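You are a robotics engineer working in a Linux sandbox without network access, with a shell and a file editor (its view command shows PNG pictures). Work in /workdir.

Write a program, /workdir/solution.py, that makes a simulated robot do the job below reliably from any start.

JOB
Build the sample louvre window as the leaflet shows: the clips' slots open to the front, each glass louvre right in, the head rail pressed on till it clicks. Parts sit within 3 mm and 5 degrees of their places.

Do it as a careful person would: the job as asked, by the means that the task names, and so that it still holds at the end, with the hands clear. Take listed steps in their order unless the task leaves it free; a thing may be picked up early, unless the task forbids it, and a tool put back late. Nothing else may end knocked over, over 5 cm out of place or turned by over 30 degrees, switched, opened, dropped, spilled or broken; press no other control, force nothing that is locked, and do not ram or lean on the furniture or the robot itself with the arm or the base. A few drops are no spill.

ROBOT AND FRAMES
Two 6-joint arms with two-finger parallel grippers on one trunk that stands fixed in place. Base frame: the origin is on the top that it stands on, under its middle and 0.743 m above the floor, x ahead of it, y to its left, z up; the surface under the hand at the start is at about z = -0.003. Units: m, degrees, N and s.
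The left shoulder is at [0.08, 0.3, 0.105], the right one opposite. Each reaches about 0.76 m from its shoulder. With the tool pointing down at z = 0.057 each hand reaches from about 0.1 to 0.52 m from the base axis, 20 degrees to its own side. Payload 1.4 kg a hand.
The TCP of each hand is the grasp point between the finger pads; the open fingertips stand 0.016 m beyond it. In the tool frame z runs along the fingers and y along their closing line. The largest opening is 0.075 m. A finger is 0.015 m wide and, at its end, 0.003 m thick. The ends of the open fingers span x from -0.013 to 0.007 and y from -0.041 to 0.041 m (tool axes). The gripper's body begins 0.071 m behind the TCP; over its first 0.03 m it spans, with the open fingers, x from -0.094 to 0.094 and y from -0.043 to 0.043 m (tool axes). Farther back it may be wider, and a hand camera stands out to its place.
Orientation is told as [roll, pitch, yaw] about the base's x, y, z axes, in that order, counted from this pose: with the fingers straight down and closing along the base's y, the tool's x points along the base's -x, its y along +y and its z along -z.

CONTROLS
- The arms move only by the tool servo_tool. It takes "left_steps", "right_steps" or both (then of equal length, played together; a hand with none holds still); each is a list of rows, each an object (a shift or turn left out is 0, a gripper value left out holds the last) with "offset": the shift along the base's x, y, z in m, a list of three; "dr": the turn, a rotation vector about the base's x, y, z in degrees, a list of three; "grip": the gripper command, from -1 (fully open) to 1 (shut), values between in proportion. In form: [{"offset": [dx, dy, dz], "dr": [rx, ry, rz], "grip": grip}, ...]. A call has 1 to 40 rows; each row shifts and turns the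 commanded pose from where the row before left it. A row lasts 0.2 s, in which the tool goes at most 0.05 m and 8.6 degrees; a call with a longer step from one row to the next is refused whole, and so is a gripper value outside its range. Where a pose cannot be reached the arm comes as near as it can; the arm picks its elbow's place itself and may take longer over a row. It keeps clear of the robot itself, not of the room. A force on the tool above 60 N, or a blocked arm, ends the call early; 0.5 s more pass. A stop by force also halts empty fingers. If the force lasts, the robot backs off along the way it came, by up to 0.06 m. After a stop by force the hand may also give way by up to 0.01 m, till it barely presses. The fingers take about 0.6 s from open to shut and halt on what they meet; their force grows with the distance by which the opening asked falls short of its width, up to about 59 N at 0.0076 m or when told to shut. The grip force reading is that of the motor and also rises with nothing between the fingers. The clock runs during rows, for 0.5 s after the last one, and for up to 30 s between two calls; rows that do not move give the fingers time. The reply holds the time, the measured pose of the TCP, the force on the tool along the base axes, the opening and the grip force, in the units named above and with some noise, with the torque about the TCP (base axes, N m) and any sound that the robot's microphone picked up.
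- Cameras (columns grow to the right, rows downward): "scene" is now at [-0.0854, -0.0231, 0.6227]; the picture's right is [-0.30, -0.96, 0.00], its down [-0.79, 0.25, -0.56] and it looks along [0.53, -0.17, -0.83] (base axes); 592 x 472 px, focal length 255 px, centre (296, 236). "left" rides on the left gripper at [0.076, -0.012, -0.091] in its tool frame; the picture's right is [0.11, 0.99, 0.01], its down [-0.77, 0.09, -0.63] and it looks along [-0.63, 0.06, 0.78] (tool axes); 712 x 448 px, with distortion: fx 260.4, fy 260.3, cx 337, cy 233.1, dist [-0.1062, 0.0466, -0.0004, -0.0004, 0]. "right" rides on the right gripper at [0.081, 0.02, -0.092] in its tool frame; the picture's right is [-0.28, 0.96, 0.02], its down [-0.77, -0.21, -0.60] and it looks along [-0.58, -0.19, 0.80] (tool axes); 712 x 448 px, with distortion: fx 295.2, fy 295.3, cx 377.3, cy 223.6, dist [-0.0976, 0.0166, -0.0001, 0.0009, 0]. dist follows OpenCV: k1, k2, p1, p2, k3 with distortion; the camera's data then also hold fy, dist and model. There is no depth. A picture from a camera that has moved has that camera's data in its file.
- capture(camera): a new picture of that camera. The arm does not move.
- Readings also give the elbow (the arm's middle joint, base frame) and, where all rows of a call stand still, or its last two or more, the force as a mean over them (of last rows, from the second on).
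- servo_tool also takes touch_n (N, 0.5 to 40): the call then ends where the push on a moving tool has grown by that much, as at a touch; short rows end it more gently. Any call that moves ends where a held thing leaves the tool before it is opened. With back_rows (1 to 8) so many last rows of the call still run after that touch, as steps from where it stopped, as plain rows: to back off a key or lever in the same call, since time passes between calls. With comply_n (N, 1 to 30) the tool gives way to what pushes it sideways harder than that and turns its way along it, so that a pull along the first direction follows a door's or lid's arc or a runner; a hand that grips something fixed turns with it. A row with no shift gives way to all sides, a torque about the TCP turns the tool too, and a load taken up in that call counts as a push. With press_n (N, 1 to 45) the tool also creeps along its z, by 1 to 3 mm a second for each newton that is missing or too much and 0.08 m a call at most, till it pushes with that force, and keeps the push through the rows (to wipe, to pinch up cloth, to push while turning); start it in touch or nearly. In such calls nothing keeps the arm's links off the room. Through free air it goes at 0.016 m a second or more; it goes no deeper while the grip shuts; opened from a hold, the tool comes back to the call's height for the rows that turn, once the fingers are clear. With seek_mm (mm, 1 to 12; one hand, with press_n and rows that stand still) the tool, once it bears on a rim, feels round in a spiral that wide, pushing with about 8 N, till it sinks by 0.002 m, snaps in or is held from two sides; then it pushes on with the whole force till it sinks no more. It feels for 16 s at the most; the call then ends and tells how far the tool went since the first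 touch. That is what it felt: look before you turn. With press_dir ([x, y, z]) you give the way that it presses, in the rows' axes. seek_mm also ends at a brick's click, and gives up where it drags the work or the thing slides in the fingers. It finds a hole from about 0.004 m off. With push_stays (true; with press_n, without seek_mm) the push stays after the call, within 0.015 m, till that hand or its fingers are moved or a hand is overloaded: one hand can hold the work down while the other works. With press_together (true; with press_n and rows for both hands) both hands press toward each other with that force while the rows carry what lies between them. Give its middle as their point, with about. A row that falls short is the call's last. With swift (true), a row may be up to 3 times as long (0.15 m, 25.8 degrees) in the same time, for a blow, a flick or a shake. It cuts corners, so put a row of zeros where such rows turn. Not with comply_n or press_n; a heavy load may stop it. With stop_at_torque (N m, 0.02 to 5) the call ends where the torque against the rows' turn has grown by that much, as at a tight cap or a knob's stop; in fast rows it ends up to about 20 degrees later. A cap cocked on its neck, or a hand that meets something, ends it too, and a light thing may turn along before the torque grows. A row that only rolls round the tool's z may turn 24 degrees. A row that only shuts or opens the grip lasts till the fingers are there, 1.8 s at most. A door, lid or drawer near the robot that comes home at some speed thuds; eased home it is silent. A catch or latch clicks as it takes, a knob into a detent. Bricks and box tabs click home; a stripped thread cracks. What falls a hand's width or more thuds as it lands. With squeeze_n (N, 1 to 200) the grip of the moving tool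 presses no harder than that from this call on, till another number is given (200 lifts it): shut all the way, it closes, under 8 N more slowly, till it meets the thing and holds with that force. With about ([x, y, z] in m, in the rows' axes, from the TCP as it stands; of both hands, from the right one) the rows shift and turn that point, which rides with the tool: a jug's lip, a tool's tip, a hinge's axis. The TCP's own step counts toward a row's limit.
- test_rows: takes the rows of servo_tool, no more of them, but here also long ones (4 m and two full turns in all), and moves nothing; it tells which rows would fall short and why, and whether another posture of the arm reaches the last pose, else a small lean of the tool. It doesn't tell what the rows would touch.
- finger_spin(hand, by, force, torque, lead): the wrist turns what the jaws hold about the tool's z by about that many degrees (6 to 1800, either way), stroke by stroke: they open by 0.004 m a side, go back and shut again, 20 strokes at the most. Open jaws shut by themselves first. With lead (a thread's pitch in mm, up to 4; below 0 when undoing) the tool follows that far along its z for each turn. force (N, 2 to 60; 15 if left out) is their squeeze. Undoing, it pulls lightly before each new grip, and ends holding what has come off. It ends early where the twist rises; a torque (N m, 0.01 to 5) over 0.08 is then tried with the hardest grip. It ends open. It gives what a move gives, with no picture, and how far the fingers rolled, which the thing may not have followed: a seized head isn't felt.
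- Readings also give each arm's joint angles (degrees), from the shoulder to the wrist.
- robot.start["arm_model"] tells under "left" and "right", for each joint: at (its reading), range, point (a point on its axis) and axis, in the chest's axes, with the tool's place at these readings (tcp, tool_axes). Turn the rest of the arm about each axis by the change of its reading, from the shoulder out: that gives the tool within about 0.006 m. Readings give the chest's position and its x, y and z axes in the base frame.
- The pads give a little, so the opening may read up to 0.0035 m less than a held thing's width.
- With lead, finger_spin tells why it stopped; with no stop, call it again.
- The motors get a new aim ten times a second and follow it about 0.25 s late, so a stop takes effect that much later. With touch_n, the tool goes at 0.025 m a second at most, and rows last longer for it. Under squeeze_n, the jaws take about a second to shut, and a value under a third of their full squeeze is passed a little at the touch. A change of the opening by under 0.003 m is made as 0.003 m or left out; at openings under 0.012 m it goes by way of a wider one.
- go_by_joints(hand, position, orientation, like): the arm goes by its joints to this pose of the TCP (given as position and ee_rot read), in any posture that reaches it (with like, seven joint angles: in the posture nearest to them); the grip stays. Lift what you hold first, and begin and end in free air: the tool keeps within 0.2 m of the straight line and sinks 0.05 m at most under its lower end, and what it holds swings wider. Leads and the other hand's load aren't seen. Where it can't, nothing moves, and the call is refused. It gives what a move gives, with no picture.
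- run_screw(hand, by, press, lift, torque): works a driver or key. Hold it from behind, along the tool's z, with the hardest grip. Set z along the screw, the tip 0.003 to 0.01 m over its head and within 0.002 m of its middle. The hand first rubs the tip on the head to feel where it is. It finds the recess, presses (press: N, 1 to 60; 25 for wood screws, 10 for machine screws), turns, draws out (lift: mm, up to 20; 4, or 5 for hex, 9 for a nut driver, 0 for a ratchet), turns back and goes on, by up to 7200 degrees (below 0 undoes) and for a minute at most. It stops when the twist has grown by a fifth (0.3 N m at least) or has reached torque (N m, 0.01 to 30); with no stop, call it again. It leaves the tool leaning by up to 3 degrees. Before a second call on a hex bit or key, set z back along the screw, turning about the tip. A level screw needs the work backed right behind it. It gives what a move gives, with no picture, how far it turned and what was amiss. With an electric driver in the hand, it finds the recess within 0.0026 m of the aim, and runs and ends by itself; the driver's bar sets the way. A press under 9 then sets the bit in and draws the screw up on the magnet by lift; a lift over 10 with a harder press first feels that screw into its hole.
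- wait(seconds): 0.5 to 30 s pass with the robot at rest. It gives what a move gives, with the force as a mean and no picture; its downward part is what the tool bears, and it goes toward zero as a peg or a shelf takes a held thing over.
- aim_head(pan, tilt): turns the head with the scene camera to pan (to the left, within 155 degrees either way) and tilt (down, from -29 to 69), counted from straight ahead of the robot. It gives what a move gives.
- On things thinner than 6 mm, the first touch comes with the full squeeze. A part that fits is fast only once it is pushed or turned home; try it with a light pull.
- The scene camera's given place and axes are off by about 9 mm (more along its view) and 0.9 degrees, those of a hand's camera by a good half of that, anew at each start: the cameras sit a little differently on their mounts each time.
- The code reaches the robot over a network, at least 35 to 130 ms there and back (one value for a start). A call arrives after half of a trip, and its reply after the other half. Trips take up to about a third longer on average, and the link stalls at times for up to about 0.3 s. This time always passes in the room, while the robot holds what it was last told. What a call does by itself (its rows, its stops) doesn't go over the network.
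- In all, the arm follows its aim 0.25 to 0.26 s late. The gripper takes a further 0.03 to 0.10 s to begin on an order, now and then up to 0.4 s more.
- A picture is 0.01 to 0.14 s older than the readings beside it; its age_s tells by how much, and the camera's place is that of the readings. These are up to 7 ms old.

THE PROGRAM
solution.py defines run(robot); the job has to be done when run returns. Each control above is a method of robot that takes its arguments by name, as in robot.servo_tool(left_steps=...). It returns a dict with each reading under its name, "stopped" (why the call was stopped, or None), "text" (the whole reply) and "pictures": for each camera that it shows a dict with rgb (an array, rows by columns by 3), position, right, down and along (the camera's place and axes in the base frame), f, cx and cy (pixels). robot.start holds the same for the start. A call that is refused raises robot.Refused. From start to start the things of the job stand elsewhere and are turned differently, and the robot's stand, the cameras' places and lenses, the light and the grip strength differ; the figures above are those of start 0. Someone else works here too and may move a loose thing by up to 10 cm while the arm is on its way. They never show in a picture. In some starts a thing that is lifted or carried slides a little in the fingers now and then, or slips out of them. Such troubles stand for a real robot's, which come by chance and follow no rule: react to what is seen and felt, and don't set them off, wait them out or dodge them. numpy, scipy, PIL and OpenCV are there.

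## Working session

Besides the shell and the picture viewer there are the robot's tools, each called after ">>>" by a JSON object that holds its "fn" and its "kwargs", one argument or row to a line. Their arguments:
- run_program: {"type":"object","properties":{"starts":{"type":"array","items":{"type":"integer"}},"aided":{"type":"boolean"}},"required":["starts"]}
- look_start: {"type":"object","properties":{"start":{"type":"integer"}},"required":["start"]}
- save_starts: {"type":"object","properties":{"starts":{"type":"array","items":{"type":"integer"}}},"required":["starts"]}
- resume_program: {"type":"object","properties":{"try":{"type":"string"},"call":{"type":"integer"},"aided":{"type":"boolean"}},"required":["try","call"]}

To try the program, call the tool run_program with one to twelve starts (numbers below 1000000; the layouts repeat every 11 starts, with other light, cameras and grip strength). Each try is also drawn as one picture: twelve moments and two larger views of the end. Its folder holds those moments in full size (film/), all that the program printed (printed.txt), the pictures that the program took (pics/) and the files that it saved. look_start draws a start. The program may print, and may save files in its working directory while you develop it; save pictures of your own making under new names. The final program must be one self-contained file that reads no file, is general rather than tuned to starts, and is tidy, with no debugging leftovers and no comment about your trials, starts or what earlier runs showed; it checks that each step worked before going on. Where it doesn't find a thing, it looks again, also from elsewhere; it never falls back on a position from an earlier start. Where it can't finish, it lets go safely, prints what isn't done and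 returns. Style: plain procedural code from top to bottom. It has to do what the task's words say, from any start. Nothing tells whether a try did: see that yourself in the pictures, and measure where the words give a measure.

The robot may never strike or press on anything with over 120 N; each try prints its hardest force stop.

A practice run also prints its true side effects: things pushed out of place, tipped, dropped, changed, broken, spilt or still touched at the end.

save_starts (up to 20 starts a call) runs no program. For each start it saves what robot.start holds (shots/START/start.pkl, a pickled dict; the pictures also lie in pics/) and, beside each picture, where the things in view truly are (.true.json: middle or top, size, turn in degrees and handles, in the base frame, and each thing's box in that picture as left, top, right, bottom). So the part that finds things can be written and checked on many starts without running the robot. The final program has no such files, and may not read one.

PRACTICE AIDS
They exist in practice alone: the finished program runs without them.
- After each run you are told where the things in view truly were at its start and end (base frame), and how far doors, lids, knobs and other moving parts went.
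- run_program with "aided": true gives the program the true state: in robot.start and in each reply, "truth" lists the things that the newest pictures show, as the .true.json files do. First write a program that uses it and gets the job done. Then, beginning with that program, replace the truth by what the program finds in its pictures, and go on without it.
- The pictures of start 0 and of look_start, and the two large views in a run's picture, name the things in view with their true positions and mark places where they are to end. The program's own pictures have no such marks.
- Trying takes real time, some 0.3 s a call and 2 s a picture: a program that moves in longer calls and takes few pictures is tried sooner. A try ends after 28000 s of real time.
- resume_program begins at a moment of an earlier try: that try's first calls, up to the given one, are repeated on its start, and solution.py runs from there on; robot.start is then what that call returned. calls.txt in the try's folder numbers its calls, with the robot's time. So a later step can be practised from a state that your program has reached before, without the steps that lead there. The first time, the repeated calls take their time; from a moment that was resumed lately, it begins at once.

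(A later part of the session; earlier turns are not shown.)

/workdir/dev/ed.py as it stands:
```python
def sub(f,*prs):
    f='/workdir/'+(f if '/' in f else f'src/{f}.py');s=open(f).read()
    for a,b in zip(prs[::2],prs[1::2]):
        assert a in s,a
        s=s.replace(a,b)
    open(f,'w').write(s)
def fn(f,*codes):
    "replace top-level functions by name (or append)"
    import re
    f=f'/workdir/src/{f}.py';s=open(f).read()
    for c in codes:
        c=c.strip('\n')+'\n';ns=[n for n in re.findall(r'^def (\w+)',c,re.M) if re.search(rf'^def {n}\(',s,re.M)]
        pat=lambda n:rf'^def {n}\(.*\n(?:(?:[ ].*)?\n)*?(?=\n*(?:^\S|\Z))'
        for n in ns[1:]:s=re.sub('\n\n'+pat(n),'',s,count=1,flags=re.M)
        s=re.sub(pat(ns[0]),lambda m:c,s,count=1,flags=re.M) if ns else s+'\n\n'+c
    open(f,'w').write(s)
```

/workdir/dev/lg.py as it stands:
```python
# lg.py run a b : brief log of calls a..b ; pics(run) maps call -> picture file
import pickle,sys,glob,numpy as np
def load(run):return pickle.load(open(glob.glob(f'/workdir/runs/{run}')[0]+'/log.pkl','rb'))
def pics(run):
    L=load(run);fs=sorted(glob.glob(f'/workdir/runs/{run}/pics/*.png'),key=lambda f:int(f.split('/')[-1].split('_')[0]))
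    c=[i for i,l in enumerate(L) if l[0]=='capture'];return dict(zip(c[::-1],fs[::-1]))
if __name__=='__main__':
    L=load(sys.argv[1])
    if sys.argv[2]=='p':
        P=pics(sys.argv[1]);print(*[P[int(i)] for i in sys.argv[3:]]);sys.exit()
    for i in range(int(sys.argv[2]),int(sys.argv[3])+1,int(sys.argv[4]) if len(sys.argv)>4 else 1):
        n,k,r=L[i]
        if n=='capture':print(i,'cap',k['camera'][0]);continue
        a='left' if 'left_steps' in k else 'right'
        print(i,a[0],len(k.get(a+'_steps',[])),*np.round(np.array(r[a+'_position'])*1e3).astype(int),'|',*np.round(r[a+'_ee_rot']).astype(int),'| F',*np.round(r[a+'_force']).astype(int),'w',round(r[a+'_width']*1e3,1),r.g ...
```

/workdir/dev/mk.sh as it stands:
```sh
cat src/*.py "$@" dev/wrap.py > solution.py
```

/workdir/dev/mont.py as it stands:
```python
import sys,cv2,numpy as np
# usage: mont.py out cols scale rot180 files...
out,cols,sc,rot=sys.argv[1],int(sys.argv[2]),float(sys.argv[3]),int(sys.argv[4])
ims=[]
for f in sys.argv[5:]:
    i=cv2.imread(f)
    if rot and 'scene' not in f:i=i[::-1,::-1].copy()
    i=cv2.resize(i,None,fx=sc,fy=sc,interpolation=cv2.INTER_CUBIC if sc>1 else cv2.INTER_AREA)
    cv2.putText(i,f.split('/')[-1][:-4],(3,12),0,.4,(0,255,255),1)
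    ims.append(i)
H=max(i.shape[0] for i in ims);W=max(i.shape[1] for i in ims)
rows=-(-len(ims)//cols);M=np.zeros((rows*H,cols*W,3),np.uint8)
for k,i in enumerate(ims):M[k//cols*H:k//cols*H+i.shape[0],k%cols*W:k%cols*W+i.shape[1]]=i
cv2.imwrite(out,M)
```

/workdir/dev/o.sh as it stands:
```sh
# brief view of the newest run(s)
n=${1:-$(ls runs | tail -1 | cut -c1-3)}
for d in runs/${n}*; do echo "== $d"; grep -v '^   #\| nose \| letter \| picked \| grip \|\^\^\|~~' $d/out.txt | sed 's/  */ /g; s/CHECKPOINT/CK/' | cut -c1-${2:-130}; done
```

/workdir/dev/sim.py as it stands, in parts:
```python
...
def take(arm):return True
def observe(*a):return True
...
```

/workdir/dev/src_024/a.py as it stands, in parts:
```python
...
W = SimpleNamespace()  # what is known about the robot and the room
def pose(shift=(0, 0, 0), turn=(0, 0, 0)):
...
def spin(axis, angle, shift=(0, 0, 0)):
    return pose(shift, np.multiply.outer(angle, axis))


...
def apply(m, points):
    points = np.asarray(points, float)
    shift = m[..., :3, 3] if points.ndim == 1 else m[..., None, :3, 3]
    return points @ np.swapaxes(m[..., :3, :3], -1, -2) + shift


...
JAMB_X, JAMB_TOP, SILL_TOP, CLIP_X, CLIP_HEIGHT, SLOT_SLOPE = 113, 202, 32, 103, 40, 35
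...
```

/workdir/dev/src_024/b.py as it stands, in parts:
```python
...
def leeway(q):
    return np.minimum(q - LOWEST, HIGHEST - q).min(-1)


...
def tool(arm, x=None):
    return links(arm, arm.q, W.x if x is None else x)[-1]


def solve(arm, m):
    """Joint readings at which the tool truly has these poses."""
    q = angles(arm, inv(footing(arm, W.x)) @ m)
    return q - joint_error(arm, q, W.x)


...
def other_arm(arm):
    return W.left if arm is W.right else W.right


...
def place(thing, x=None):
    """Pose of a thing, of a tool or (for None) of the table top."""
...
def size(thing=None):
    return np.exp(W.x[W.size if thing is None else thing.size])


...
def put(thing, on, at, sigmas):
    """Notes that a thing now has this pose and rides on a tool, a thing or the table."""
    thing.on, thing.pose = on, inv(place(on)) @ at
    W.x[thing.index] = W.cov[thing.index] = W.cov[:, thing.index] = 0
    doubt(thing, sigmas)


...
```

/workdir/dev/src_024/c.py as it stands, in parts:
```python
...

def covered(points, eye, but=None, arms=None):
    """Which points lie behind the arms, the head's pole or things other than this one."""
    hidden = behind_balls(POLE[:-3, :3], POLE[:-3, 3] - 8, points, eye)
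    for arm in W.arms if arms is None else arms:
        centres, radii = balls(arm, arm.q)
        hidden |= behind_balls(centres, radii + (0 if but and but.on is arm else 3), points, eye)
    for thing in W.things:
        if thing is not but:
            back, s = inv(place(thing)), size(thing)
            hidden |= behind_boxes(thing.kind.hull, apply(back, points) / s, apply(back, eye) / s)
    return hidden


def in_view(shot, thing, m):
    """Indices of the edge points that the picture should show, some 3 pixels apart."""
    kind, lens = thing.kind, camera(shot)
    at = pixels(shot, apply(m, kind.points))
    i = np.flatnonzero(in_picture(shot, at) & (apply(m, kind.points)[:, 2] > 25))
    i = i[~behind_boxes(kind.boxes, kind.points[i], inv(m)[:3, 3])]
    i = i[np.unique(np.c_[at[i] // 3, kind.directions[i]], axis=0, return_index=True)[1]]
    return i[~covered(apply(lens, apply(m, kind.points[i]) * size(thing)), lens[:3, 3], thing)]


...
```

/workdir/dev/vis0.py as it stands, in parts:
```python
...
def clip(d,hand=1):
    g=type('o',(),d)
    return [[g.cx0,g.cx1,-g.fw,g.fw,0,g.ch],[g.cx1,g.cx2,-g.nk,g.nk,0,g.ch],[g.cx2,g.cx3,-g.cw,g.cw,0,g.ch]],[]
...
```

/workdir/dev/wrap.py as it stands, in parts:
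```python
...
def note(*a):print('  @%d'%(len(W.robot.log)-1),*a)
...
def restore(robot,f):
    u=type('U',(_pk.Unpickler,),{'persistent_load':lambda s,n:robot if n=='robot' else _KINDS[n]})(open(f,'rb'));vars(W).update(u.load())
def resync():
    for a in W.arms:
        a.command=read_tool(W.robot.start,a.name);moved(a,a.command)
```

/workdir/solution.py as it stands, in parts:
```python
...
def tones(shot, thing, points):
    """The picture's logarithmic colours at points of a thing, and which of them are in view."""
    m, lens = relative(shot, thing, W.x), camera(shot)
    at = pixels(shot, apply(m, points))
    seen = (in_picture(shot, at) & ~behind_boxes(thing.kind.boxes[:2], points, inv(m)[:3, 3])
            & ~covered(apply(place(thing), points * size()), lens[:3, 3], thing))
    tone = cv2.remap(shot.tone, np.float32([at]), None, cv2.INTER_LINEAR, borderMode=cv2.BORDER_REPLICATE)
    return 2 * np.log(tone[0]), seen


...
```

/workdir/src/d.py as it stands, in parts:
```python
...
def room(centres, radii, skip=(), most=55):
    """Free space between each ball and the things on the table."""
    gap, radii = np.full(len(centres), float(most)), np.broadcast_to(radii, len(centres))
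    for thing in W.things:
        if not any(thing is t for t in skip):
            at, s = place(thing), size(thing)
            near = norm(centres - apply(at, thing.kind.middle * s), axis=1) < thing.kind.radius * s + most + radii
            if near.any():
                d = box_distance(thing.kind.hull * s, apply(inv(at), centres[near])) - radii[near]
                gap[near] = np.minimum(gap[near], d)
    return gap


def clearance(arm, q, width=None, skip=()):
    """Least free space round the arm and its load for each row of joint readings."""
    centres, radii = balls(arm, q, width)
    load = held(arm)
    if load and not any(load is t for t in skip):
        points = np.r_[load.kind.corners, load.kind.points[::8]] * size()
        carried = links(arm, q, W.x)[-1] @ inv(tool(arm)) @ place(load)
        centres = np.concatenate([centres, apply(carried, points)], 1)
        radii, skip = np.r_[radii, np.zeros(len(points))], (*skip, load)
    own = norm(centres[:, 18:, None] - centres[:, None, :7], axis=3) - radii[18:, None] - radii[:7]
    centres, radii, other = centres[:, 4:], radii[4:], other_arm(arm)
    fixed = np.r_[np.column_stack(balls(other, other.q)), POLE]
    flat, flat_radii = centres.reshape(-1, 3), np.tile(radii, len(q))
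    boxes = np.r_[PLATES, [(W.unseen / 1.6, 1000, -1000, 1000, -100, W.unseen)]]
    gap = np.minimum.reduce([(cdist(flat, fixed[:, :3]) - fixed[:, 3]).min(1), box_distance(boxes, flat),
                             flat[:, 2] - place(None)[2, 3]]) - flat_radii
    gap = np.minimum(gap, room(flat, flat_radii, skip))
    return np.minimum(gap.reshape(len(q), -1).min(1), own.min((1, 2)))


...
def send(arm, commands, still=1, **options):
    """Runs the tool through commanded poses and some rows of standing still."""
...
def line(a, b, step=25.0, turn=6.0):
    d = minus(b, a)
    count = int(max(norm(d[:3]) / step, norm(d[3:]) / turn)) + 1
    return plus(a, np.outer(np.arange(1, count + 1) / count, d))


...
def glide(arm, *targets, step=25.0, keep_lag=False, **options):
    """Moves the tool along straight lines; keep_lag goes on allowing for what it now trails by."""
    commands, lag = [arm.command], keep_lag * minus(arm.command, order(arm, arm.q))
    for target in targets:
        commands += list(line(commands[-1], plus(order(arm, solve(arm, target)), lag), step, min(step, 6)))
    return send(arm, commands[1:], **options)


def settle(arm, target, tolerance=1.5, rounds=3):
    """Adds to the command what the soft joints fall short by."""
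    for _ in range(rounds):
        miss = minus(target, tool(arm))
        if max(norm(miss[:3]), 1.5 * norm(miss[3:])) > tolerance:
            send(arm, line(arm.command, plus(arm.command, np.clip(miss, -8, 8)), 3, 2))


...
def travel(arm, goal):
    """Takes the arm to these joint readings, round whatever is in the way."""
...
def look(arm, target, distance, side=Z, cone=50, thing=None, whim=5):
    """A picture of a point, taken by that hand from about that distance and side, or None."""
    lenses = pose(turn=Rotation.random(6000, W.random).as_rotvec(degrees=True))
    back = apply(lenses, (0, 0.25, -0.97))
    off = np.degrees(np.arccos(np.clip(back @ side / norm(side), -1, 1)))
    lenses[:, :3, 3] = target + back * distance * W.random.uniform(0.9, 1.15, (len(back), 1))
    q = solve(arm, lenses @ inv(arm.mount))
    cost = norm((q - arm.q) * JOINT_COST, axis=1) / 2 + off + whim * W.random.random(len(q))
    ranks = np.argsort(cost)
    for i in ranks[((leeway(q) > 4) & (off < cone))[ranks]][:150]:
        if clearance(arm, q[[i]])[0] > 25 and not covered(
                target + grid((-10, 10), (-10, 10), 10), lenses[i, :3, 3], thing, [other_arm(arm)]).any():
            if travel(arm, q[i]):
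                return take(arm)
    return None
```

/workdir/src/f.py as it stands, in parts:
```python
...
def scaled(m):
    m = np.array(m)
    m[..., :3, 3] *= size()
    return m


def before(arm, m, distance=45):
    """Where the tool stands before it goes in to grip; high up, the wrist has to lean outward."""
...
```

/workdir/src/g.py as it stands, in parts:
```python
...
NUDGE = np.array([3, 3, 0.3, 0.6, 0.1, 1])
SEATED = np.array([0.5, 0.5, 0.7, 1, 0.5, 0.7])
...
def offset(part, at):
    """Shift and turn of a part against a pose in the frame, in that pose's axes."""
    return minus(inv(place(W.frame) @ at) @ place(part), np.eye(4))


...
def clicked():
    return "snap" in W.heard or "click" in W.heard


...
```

View /workdir/dev/a.png

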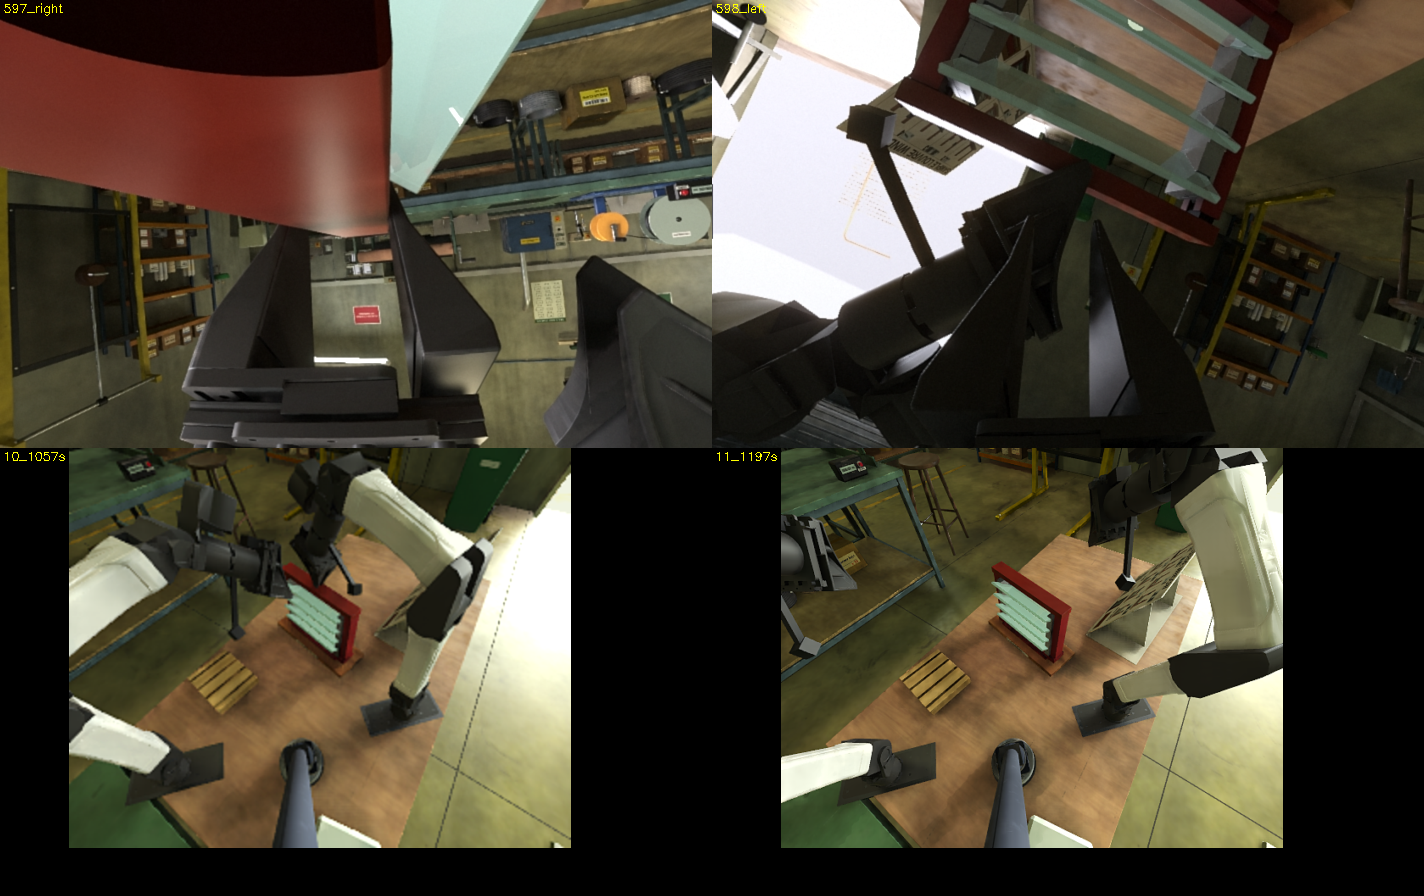

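```bash
cd /workdir && cat > /tmp/e.py <<'EOF'
exec(open('/workdir/dev/ed.py').read())
sub('c','''def covered(points, eye, but=None, arms=None):
    """Which points lie behind the arms, the head's pole or things other than this one."""''','''def covered(points, eye, but=(), arms=None):
    """Which points lie behind the arms, the head's pole or things other than these."""''',
'(0 if but and but.on is arm else 3)','(0 if but and but[0].on is arm else 3)',
'if thing is not but:','if not among(thing, but):',
'lens[:3, 3], thing)]','lens[:3, 3], [thing])]')
sub('e','lens[:3, 3], thing))','lens[:3, 3], [thing]))')
sub('d','if not any(thing is t for t in skip):','if not among(thing, skip):','if load and not any(load is t for t in skip):','if load and not among(load, skip):',
'lenses[i, :3, 3], thing, [other_arm(arm)])','lenses[i, :3, 3], whole(thing), [other_arm(arm)])')
fn('b','''
def among(thing, things):
    return any(thing is t for t in things)


def whole(thing):
    """A thing and all that rides on it."""
    return [t for t in W.things if thing and (t is thing or t.on is thing)]
''')
EOF
python3 /tmp/e.py
cat > dev/t5.py <<'EOF'

def run(robot):
    restore(robot,'/workdir/runs/028_start48/ck_G3.pkl');resync()
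    seat=scaled(spin(Z, 180, Z * JAMB_TOP))
    put(W.rail, W.frame, place(W.frame) @ seat, 3*SEATED)
    at=place(W.frame)
    for arm,x,side in((W.left,-113,(0,-1,.2)),(W.left,113,(0,-1,.2)),(W.left,0,(0,-1,.2))):
        s=look(arm,apply(at,np.array((x,0,200))*size()),170 if x else 260,at[:3,:3]@side,30,W.frame)
        if s:note(observe(s,W.frame,NUDGE),observe(s,W.rail,3*SEATED),offset(W.rail,seat))
    arm=W.right;W.heard=''
    poses = place(W.rail) @ scaled(spin(Y, np.arange(170, 140, -2), (0, 0, 15.5))) @ pose(-16 * Z)
    slack = leeway(solve(arm, pose(Z * 8) @ poses))
    target = pose(Z * 6) @ poses[np.minimum(slack, 3).argmax()]
    travel(arm, solve(arm, before(arm, target)))
    glide(arm, target, step=8, keep_lag=True);settle(arm, target)
    start=arm.command
    for i in range(26):
        if clicked() or arm.force[2]>52 or not send(arm, [pose((*np.clip(arm.force[:2] / 5, -2, 2), -6)) @ arm.command],still=3):break
        if i%3==0:note(arm.force,tool(arm)[:3,3])
    note(arm.force);take(W.left)
    send(arm, line(arm.command, start, 8));glide(arm, before(arm, target), step=12)
    s=take(W.left);note(observe(s,W.frame,NUDGE),observe(s,W.rail,3*SEATED),offset(W.rail,seat))
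EOF
sh dev/mk.sh dev/t5.py
```

```text
(no output)
```

>>> {"fn": "resume_program", "kwargs": {
  "try": "028_start48",
  "call": 682
}}

```text
start 48: the program ran to its end; ended at 1250 s after 35 calls; force stops 0; side effects: none; picture: runs/030_start48/film.png
truly, at the start (base frame, m): louvre frame middle [0.426, -0.136, 0.106], turned -148.0 degrees; left blade clip middle [0.116, -0.092, 0.02], turned -83.0 degrees; right blade clip middle [0.424, -0.289, 0.02], turned 97.0 degrees; glass louvre middle [0.33, 0.216, 0.045], turned 124.0 degrees; left blade clip middle [0.198, 0.036, 0.02], turned -73.0 degrees; right blade clip middle [0.489, -0.412, 0.02], turned -38.0 degrees; glass louvre middle [0.297, 0.193, 0.045], turned 124.0 degrees; left blade clip middle [0.238, -0.051, 0.02], turned -46.0 degrees; right blade clip middle [0.584, -0.377, 0.02], turned -58.0 degrees; glass louvre middle [0.264, 0.17, 0.045], turned 124.0 degrees; left blade clip middle [0.366, -0.002, 0.02], turned 127.0 degrees; right blade clip middle [0.544, -0.475, 0.02], turned -73.0 degrees; glass louvre middle [0.23, 0.147, 0.045], turned 124.0 degrees; head rail middle [0.661, -0.315, 0.012], turned 97.0 degrees; blade stand middle [0.28, 0.181, 0.013], turned 124.0 degrees; leaflet middle [0.378, -0.553, 0.131], turned 125.0 degrees
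truly, at the end (base frame, m): louvre frame middle [0.371, -0.132, 0.106], turned -150.0 degrees; left blade clip middle [0.466, -0.077, 0.096], turned -150.0 degrees; right blade clip middle [0.276, -0.187, 0.054], turned -150.0 degrees; glass louvre middle [0.364, -0.118, 0.06], turned -150.0 degrees; right blade clip middle [0.277, -0.187, 0.096], turned -150.0 degrees; glass louvre middle [0.364, -0.118, 0.102], turned -150.0 degrees; left blade clip middle [0.466, -0.077, 0.139], turned -150.0 degrees; right blade clip middle [0.277, -0.187, 0.181], turned -150.0 degrees; glass louvre middle [0.364, -0.118, 0.145], turned -150.0 degrees; left blade clip middle [0.466, -0.077, 0.181], turned -150.0 degrees; right blade clip middle [0.276, -0.187, 0.139], turned -150.0 degrees; glass louvre middle [0.364, -0.119, 0.187], turned -150.0 degrees; head rail middle [0.371, -0.132, 0.217], turned -150.0 degrees; blade stand middle [0.28, 0.181, 0.013], turned 124.0 degrees
```

```bash
cd /workdir && sh dev/o.sh 030 160; python3 dev/mont.py dev/a.png 2 1 0 $(ls runs/030_start48/pics/*left.png | tail -5 | head -4)
```

```text
== runs/030_start48
 @2 None True [ 0.52 -0.89 0.97 1.06 -0.06 0.18]
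 @4 None True [ 1.21 -0.55 1.76 -0.47 -0.06 0.26]
 @6 True True [ 0.37 -0.58 2.22 -0.52 0.04 0.06]
 @10 [2.2 0.1 4.6] [ 366.32 -138.13 249.87]
 @13 [-0.6 -1. 9.1] [ 365.9 -138.57 248.62]
 @16 [-2.7 -1.7 16. ] [ 365.28 -138.79 247.46]
 @19 [-5.3 -2.9 18.5] [ 366.01 -138.5 243.3 ]
 @22 [-8.5 -3.7 24.1] [ 364.58 -139.08 240.17]
 @25 [-10.7 -6.2 27.5] [ 364.17 -139.18 238.81]
 @28 [-15.2 -7.4 33. ] [ 364.42 -138.86 237.64]
 !! 31 ['snap']
 @31 [ 1.6 1.3 38.1] [ 401.74 -118.12 233.7 ]
 @31 [ 1.6 1.3 38.1]
 @35 True True [ 0.48 -0.44 2.03 -0.44 0.06 0.07]
cpu 2 real 105 calls 36
```

View /workdir/dev/a.png

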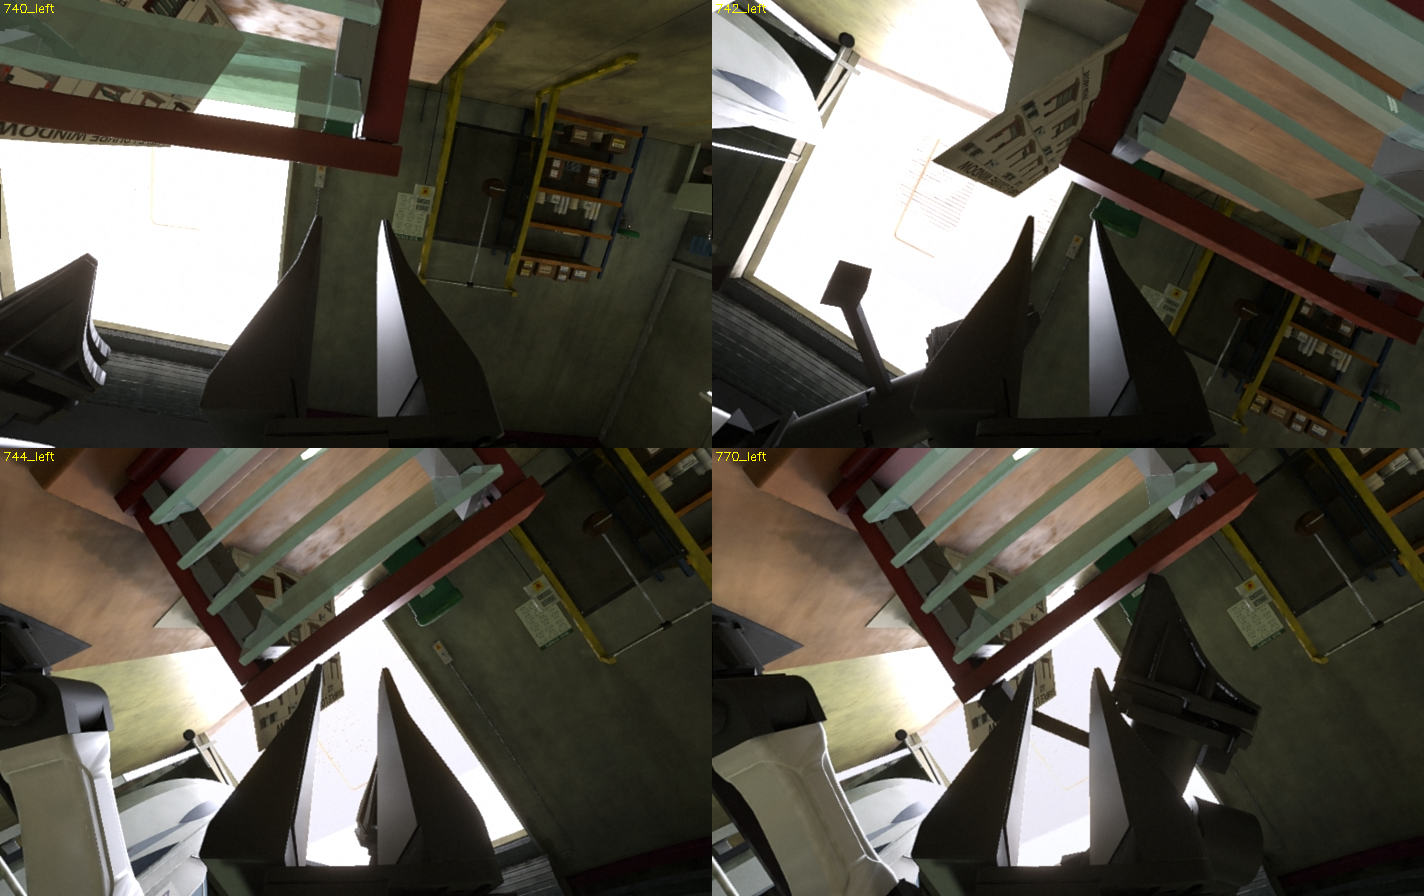

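```bash
cd /workdir && grep -E '#(5[2-5][0-9]|64[3-6]|77[0-2]) .*head' runs/028_start45/out.txt | tr -s ' \n' ' '; python3 dev/mont.py dev/a.png 3 0.66 0 $(python3 dev/lg.py 028_start45 p 522 530 544 547 551 578 634 646 772)
```

```text
 #522 r head ra92 m0.80 n384 s0 #530 l head ra92 m0.63 n190 s1 #533 r head ra92 m0.49 n296 s100 #544 r head ra92 m0.58 n149 s0 #547 r head ra92 m0.44 n146 s10 #551 r head ra92 m0.74 n284 s1 #554 r head ra92 m0.75 n380 s6 #643 r head ra92 m0.72 n169 s19 #646 r head ra92 m0.42 n149 s1 #772 r head ra92 m0.40 n189 s10 
```

View /workdir/dev/a.png

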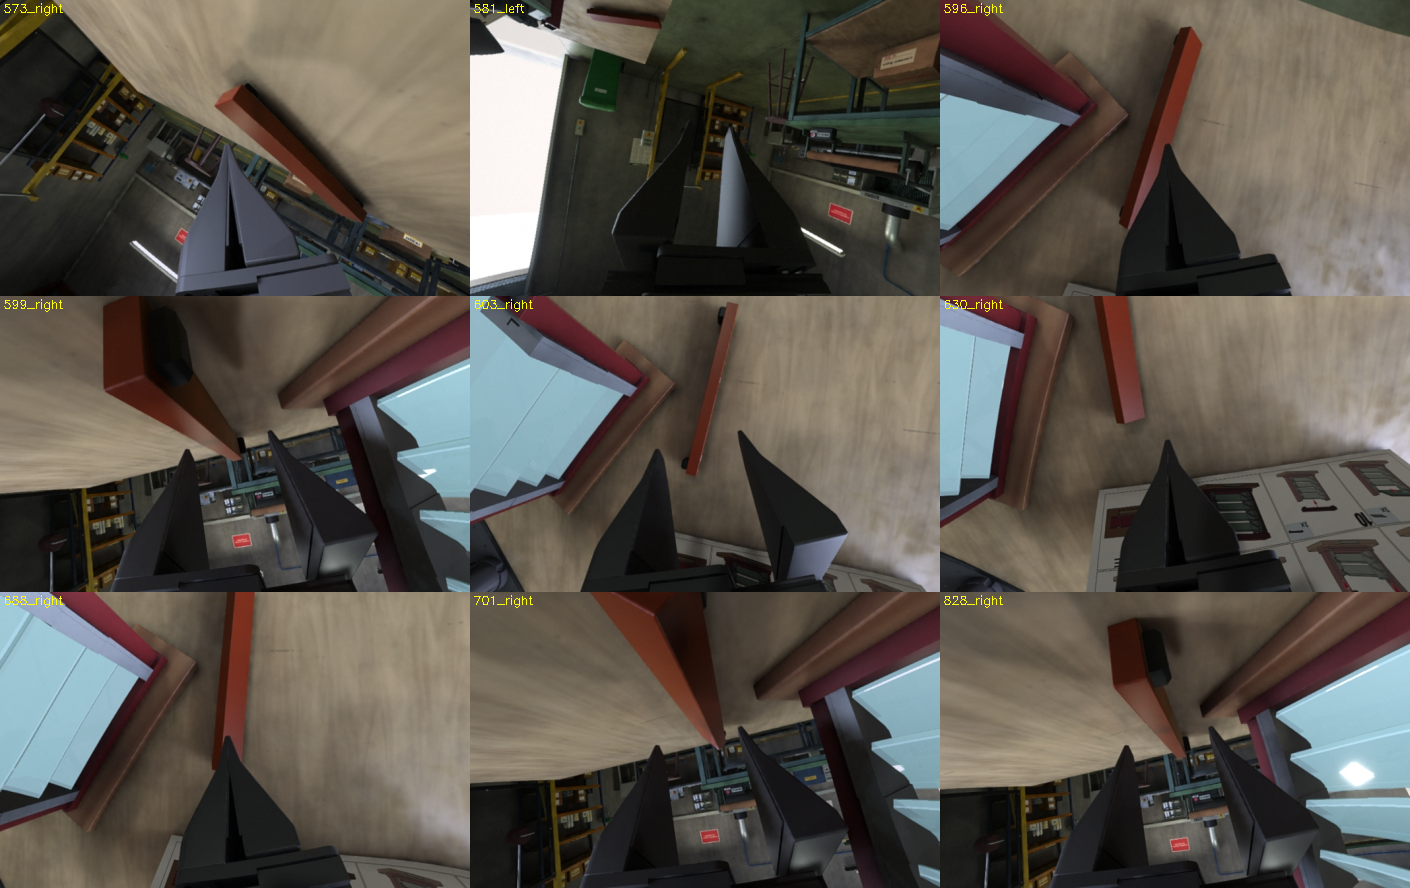

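```bash
cd /workdir; ls -lt src | head -4; python3 dev/lg.py 028_start53 74 87; grep -E '#(7[4-9]|8[0-9]) |@7[89]|@80' runs/028_start53/out.txt| tr -s ' \n' ' '; echo; grep -E '#(58[3-9]|59[0-9]) |@5[89].* seated' runs/028_start47/out.txt| tr -s ' \n' ' '; python3 dev/mont.py dev/a.png 3 0.66 0 $(python3 dev/lg.py 028_start53 p 6 76 87 91) $(python3 dev/lg.py 028_start47 p 587) $(ls runs/028_start47/pics/*.png | tail -1)
```

```text
total 84
-rw-r--r-- 1 agent agent  7714 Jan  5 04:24 b.py
-rw-r--r-- 1 agent agent  8167 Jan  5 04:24 d.py
-rw-r--r-- 1 agent agent 10252 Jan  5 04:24 e.py
74 r 1 349 56 84 | 5 -20 55 | F 0 0 0 w 40.9 
75 r 17 419 -40 202 | 10 -24 -28 | F -2 -2 -1 w 40.9 
76 cap r
77 r 7 432 -45 152 | 4 -22 -25 | F -4 -2 -2 w 40.9 
78 r 3 433 -45 149 | 3 -22 -25 | F -2 -2 -1 w 40.9 
79 r 1 433 -44 148 | 4 -21 -25 | F -3 -1 0 w 18.4 
80 cap r
81 r 25 259 -205 154 | 12 -21 94 | F -7 -3 1 w 18.9 
82 r 7 275 -189 136 | 2 -29 107 | F 1 -1 1 w 18.4 
83 r 6 280 -178 140 | 2 -28 106 | F -3 -2 -6 w 18.4 
84 r 5 280 -179 139 | 3 -28 106 | F 4 0 1 w 18.4 
85 r 1 279 -179 139 | 3 -28 106 | F -1 0 -1 w 40.4 
86 r 5 282 -191 188 | -9 -28 111 | F -1 1 -2 w 40.4 
87 cap r
 #76 r frame80 m0.60 n313 s3 @79 picked frame 18.4 [ 0.2 -0.15 1.43 0.1 -0.14 -0.05] #80 r frame80 m0.57 n415 s0 @80 grip [-1.3 -0.15 -0.99 -0.08 0.4 0.06] #87 r frame80 m0.07 n320 s2 
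 #583 r frame80 m0.69 n195 s0 #583 r louvre171 m0.58 n172 s5 #587 r frame80 m0.72 n197 s0 #587 r louvre171 m0.73 n220 s45 @587 seated louvre [-0.32 3.99 1.49 0.72 -1.04 2.33] 
```

View /workdir/dev/a.png

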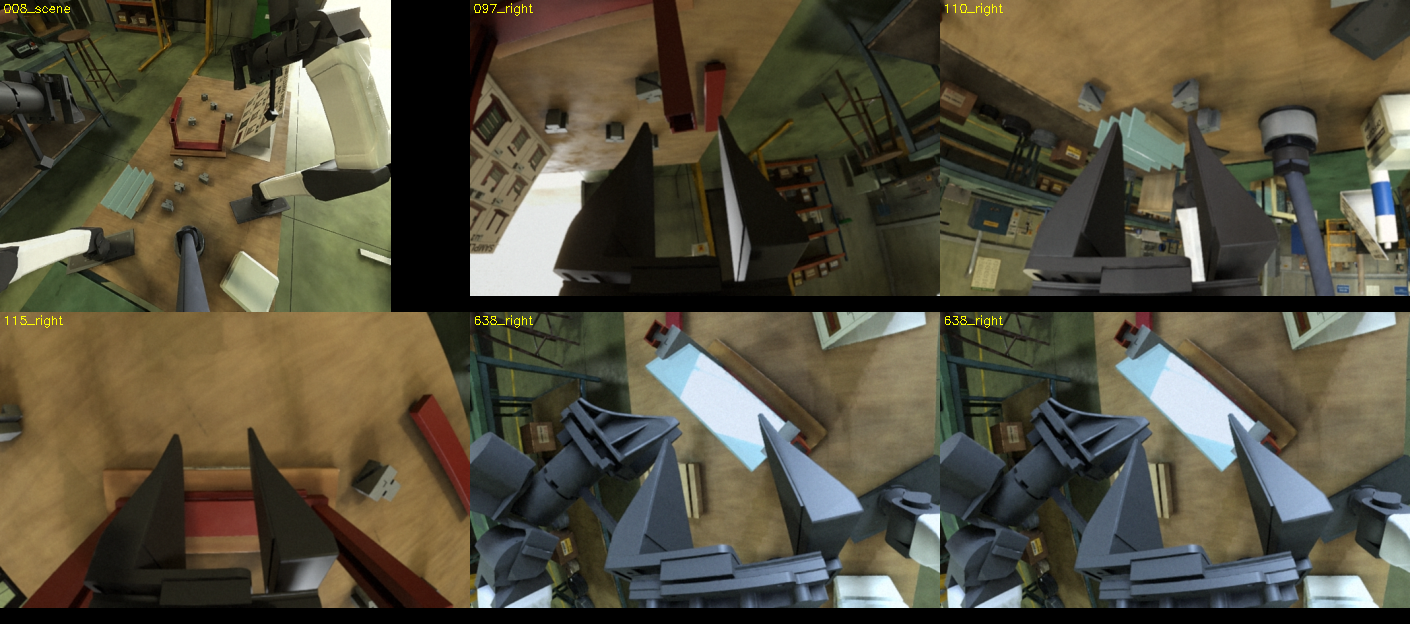

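```bash
cd /workdir && grep -E '#3(1[5-9]|[2-5][0-9]) |@3(1[5-9]|[2-5][0-9])' runs/028_start45/out.txt| tr -s ' \n' ' '; echo; python3 dev/lg.py 028_start45 330 346 | grep -v cap;python3 dev/lg.py 028_start45 520 529 | grep -v cap; python3 dev/mont.py dev/a.png 2 1 0 $(python3 dev/lg.py 028_start45 p 344 345 358 373)
```

```text
 #315 r frame80 m0.64 n136 s1 #315 r right c98 m0.70 n134 s26 #316 l frame80 m0.68 n652 s1 #316 l right c98 m0.67 n63 s37 @316 proud right clip [ 0.64 0.52 -5.22 0.1 2.59 -0.5 ] #321 l frame80 m0.66 n675 s0 #321 l right c98 m0.84 n84 s5 @321 seated right clip [-0.77 -0.08 0.6 -0.5 0.65 -0.21] @322 CHECKPOINT R2 #325 l louvre165 m0.84 n125 s2 @327 picked louvre 5.3 [ 0.99 -0.52 -1.32 0.15 0.04 0.04] #329 l louvre165 m0.87 n134 s12 @329 grip [-1.09 0.81 4.86 -0.01 -1.34 0.17] #334 l frame80 m0.63 n484 s2 #334 l louvre165 m0.87 n133 s39 #335 r frame80 m0.71 n354 s1 #335 r louvre165 m0.74 n209 s5 #337 l frame80 m0.63 n492 s1 #337 l louvre165 m0.87 n132 s1 #338 r frame80 m0.79 n273 s1 #338 r louvre165 m0.81 n208 s105 #344 l frame80 m0.60 n345 s2 #344 l louvre165 m0.80 n134 s56 #345 r frame80 m0.80 n273 s1 #345 r louvre165 m0.69 n235 s5 @345 proud louvre [10.17 6.66 5. 2.94 -1.83 -0.97] #348 l frame80 m0.63 n484 s2 #348 l louvre165 m0.90 n134 s1 #349 r frame80 m0.75 n324 s1 #349 r louvre165 m0.74 n217 s11 #351 l frame80 m0.63 n496 s1 #351 l louvre165 m0.90 n135 s0 #352 r frame80 m0.79 n288 s0 #352 r louvre165 m0.85 n209 s116 #358 l frame80 m0.52 n352 s0 #358 l louvre165 m0.81 n133 s43 #359 r frame80 m0.80 n274 s0 #359 r louvre165 m0.73 n233 s4 @359 proud louvre [ 4.94 13.98 -0.38 4.2 0.26 -0.42] 
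330 l 17 342 -77 203 | -58 -2 24 | F 0 1 -2 w 5.3 
331 r 24 326 -175 222 | 22 26 -94 | F -1 0 -1 w 56.1 
333 l 4 343 -76 197 | -57 -2 24 | F 0 -1 -1 w 5.3 
336 l 5 350 -89 183 | -57 -2 24 | F -2 1 -1 w 5.3 
339 l 3 352 -95 181 | -60 -3 25 | F 1 -1 -1 w 5.3 
340 l 2 349 -95 179 | -60 -3 25 | F 2 -1 -2 w 5.3 
341 l 2 350 -94 181 | -60 -3 25 | F -4 2 -5 w 5.3 
342 l 40 347 -113 181 | -61 -2 21 | F -2 3 -1 w 5.3 
343 l 9 350 -116 179 | -61 0 19 | F -3 4 -1 w 5.3 
346 l 14 346 -84 199 | -59 -3 25 | F 1 -2 -1 w 5.3 
520 r 1 316 -158 271 | 28 10 -76 | F 0 0 -2 w 0.0 
521 r 28 736 -251 75 | -49 -24 83 | F -5 -1 0 w 0.0 
523 r 6 768 -256 50 | -51 -24 83 | F -6 -2 1 w 0.0 
524 r 5 766 -255 48 | -52 -23 83 | F 7 0 2 w 0.0 
525 r 5 758 -249 50 | -49 -24 83 | F 0 -2 2 w 0.0 
526 r 1 758 -249 50 | -49 -24 83 | F 0 -1 3 w 0.0 
527 r 30 585 -281 22 | -54 -24 86 | F 4 1 1 w 0.0 
528 r 1 585 -281 22 | -54 -24 86 | F 3 1 1 w 0.0 
529 r 7 549 -292 68 | -49 -24 83 | F 4 0 -1 w 0.0 
```

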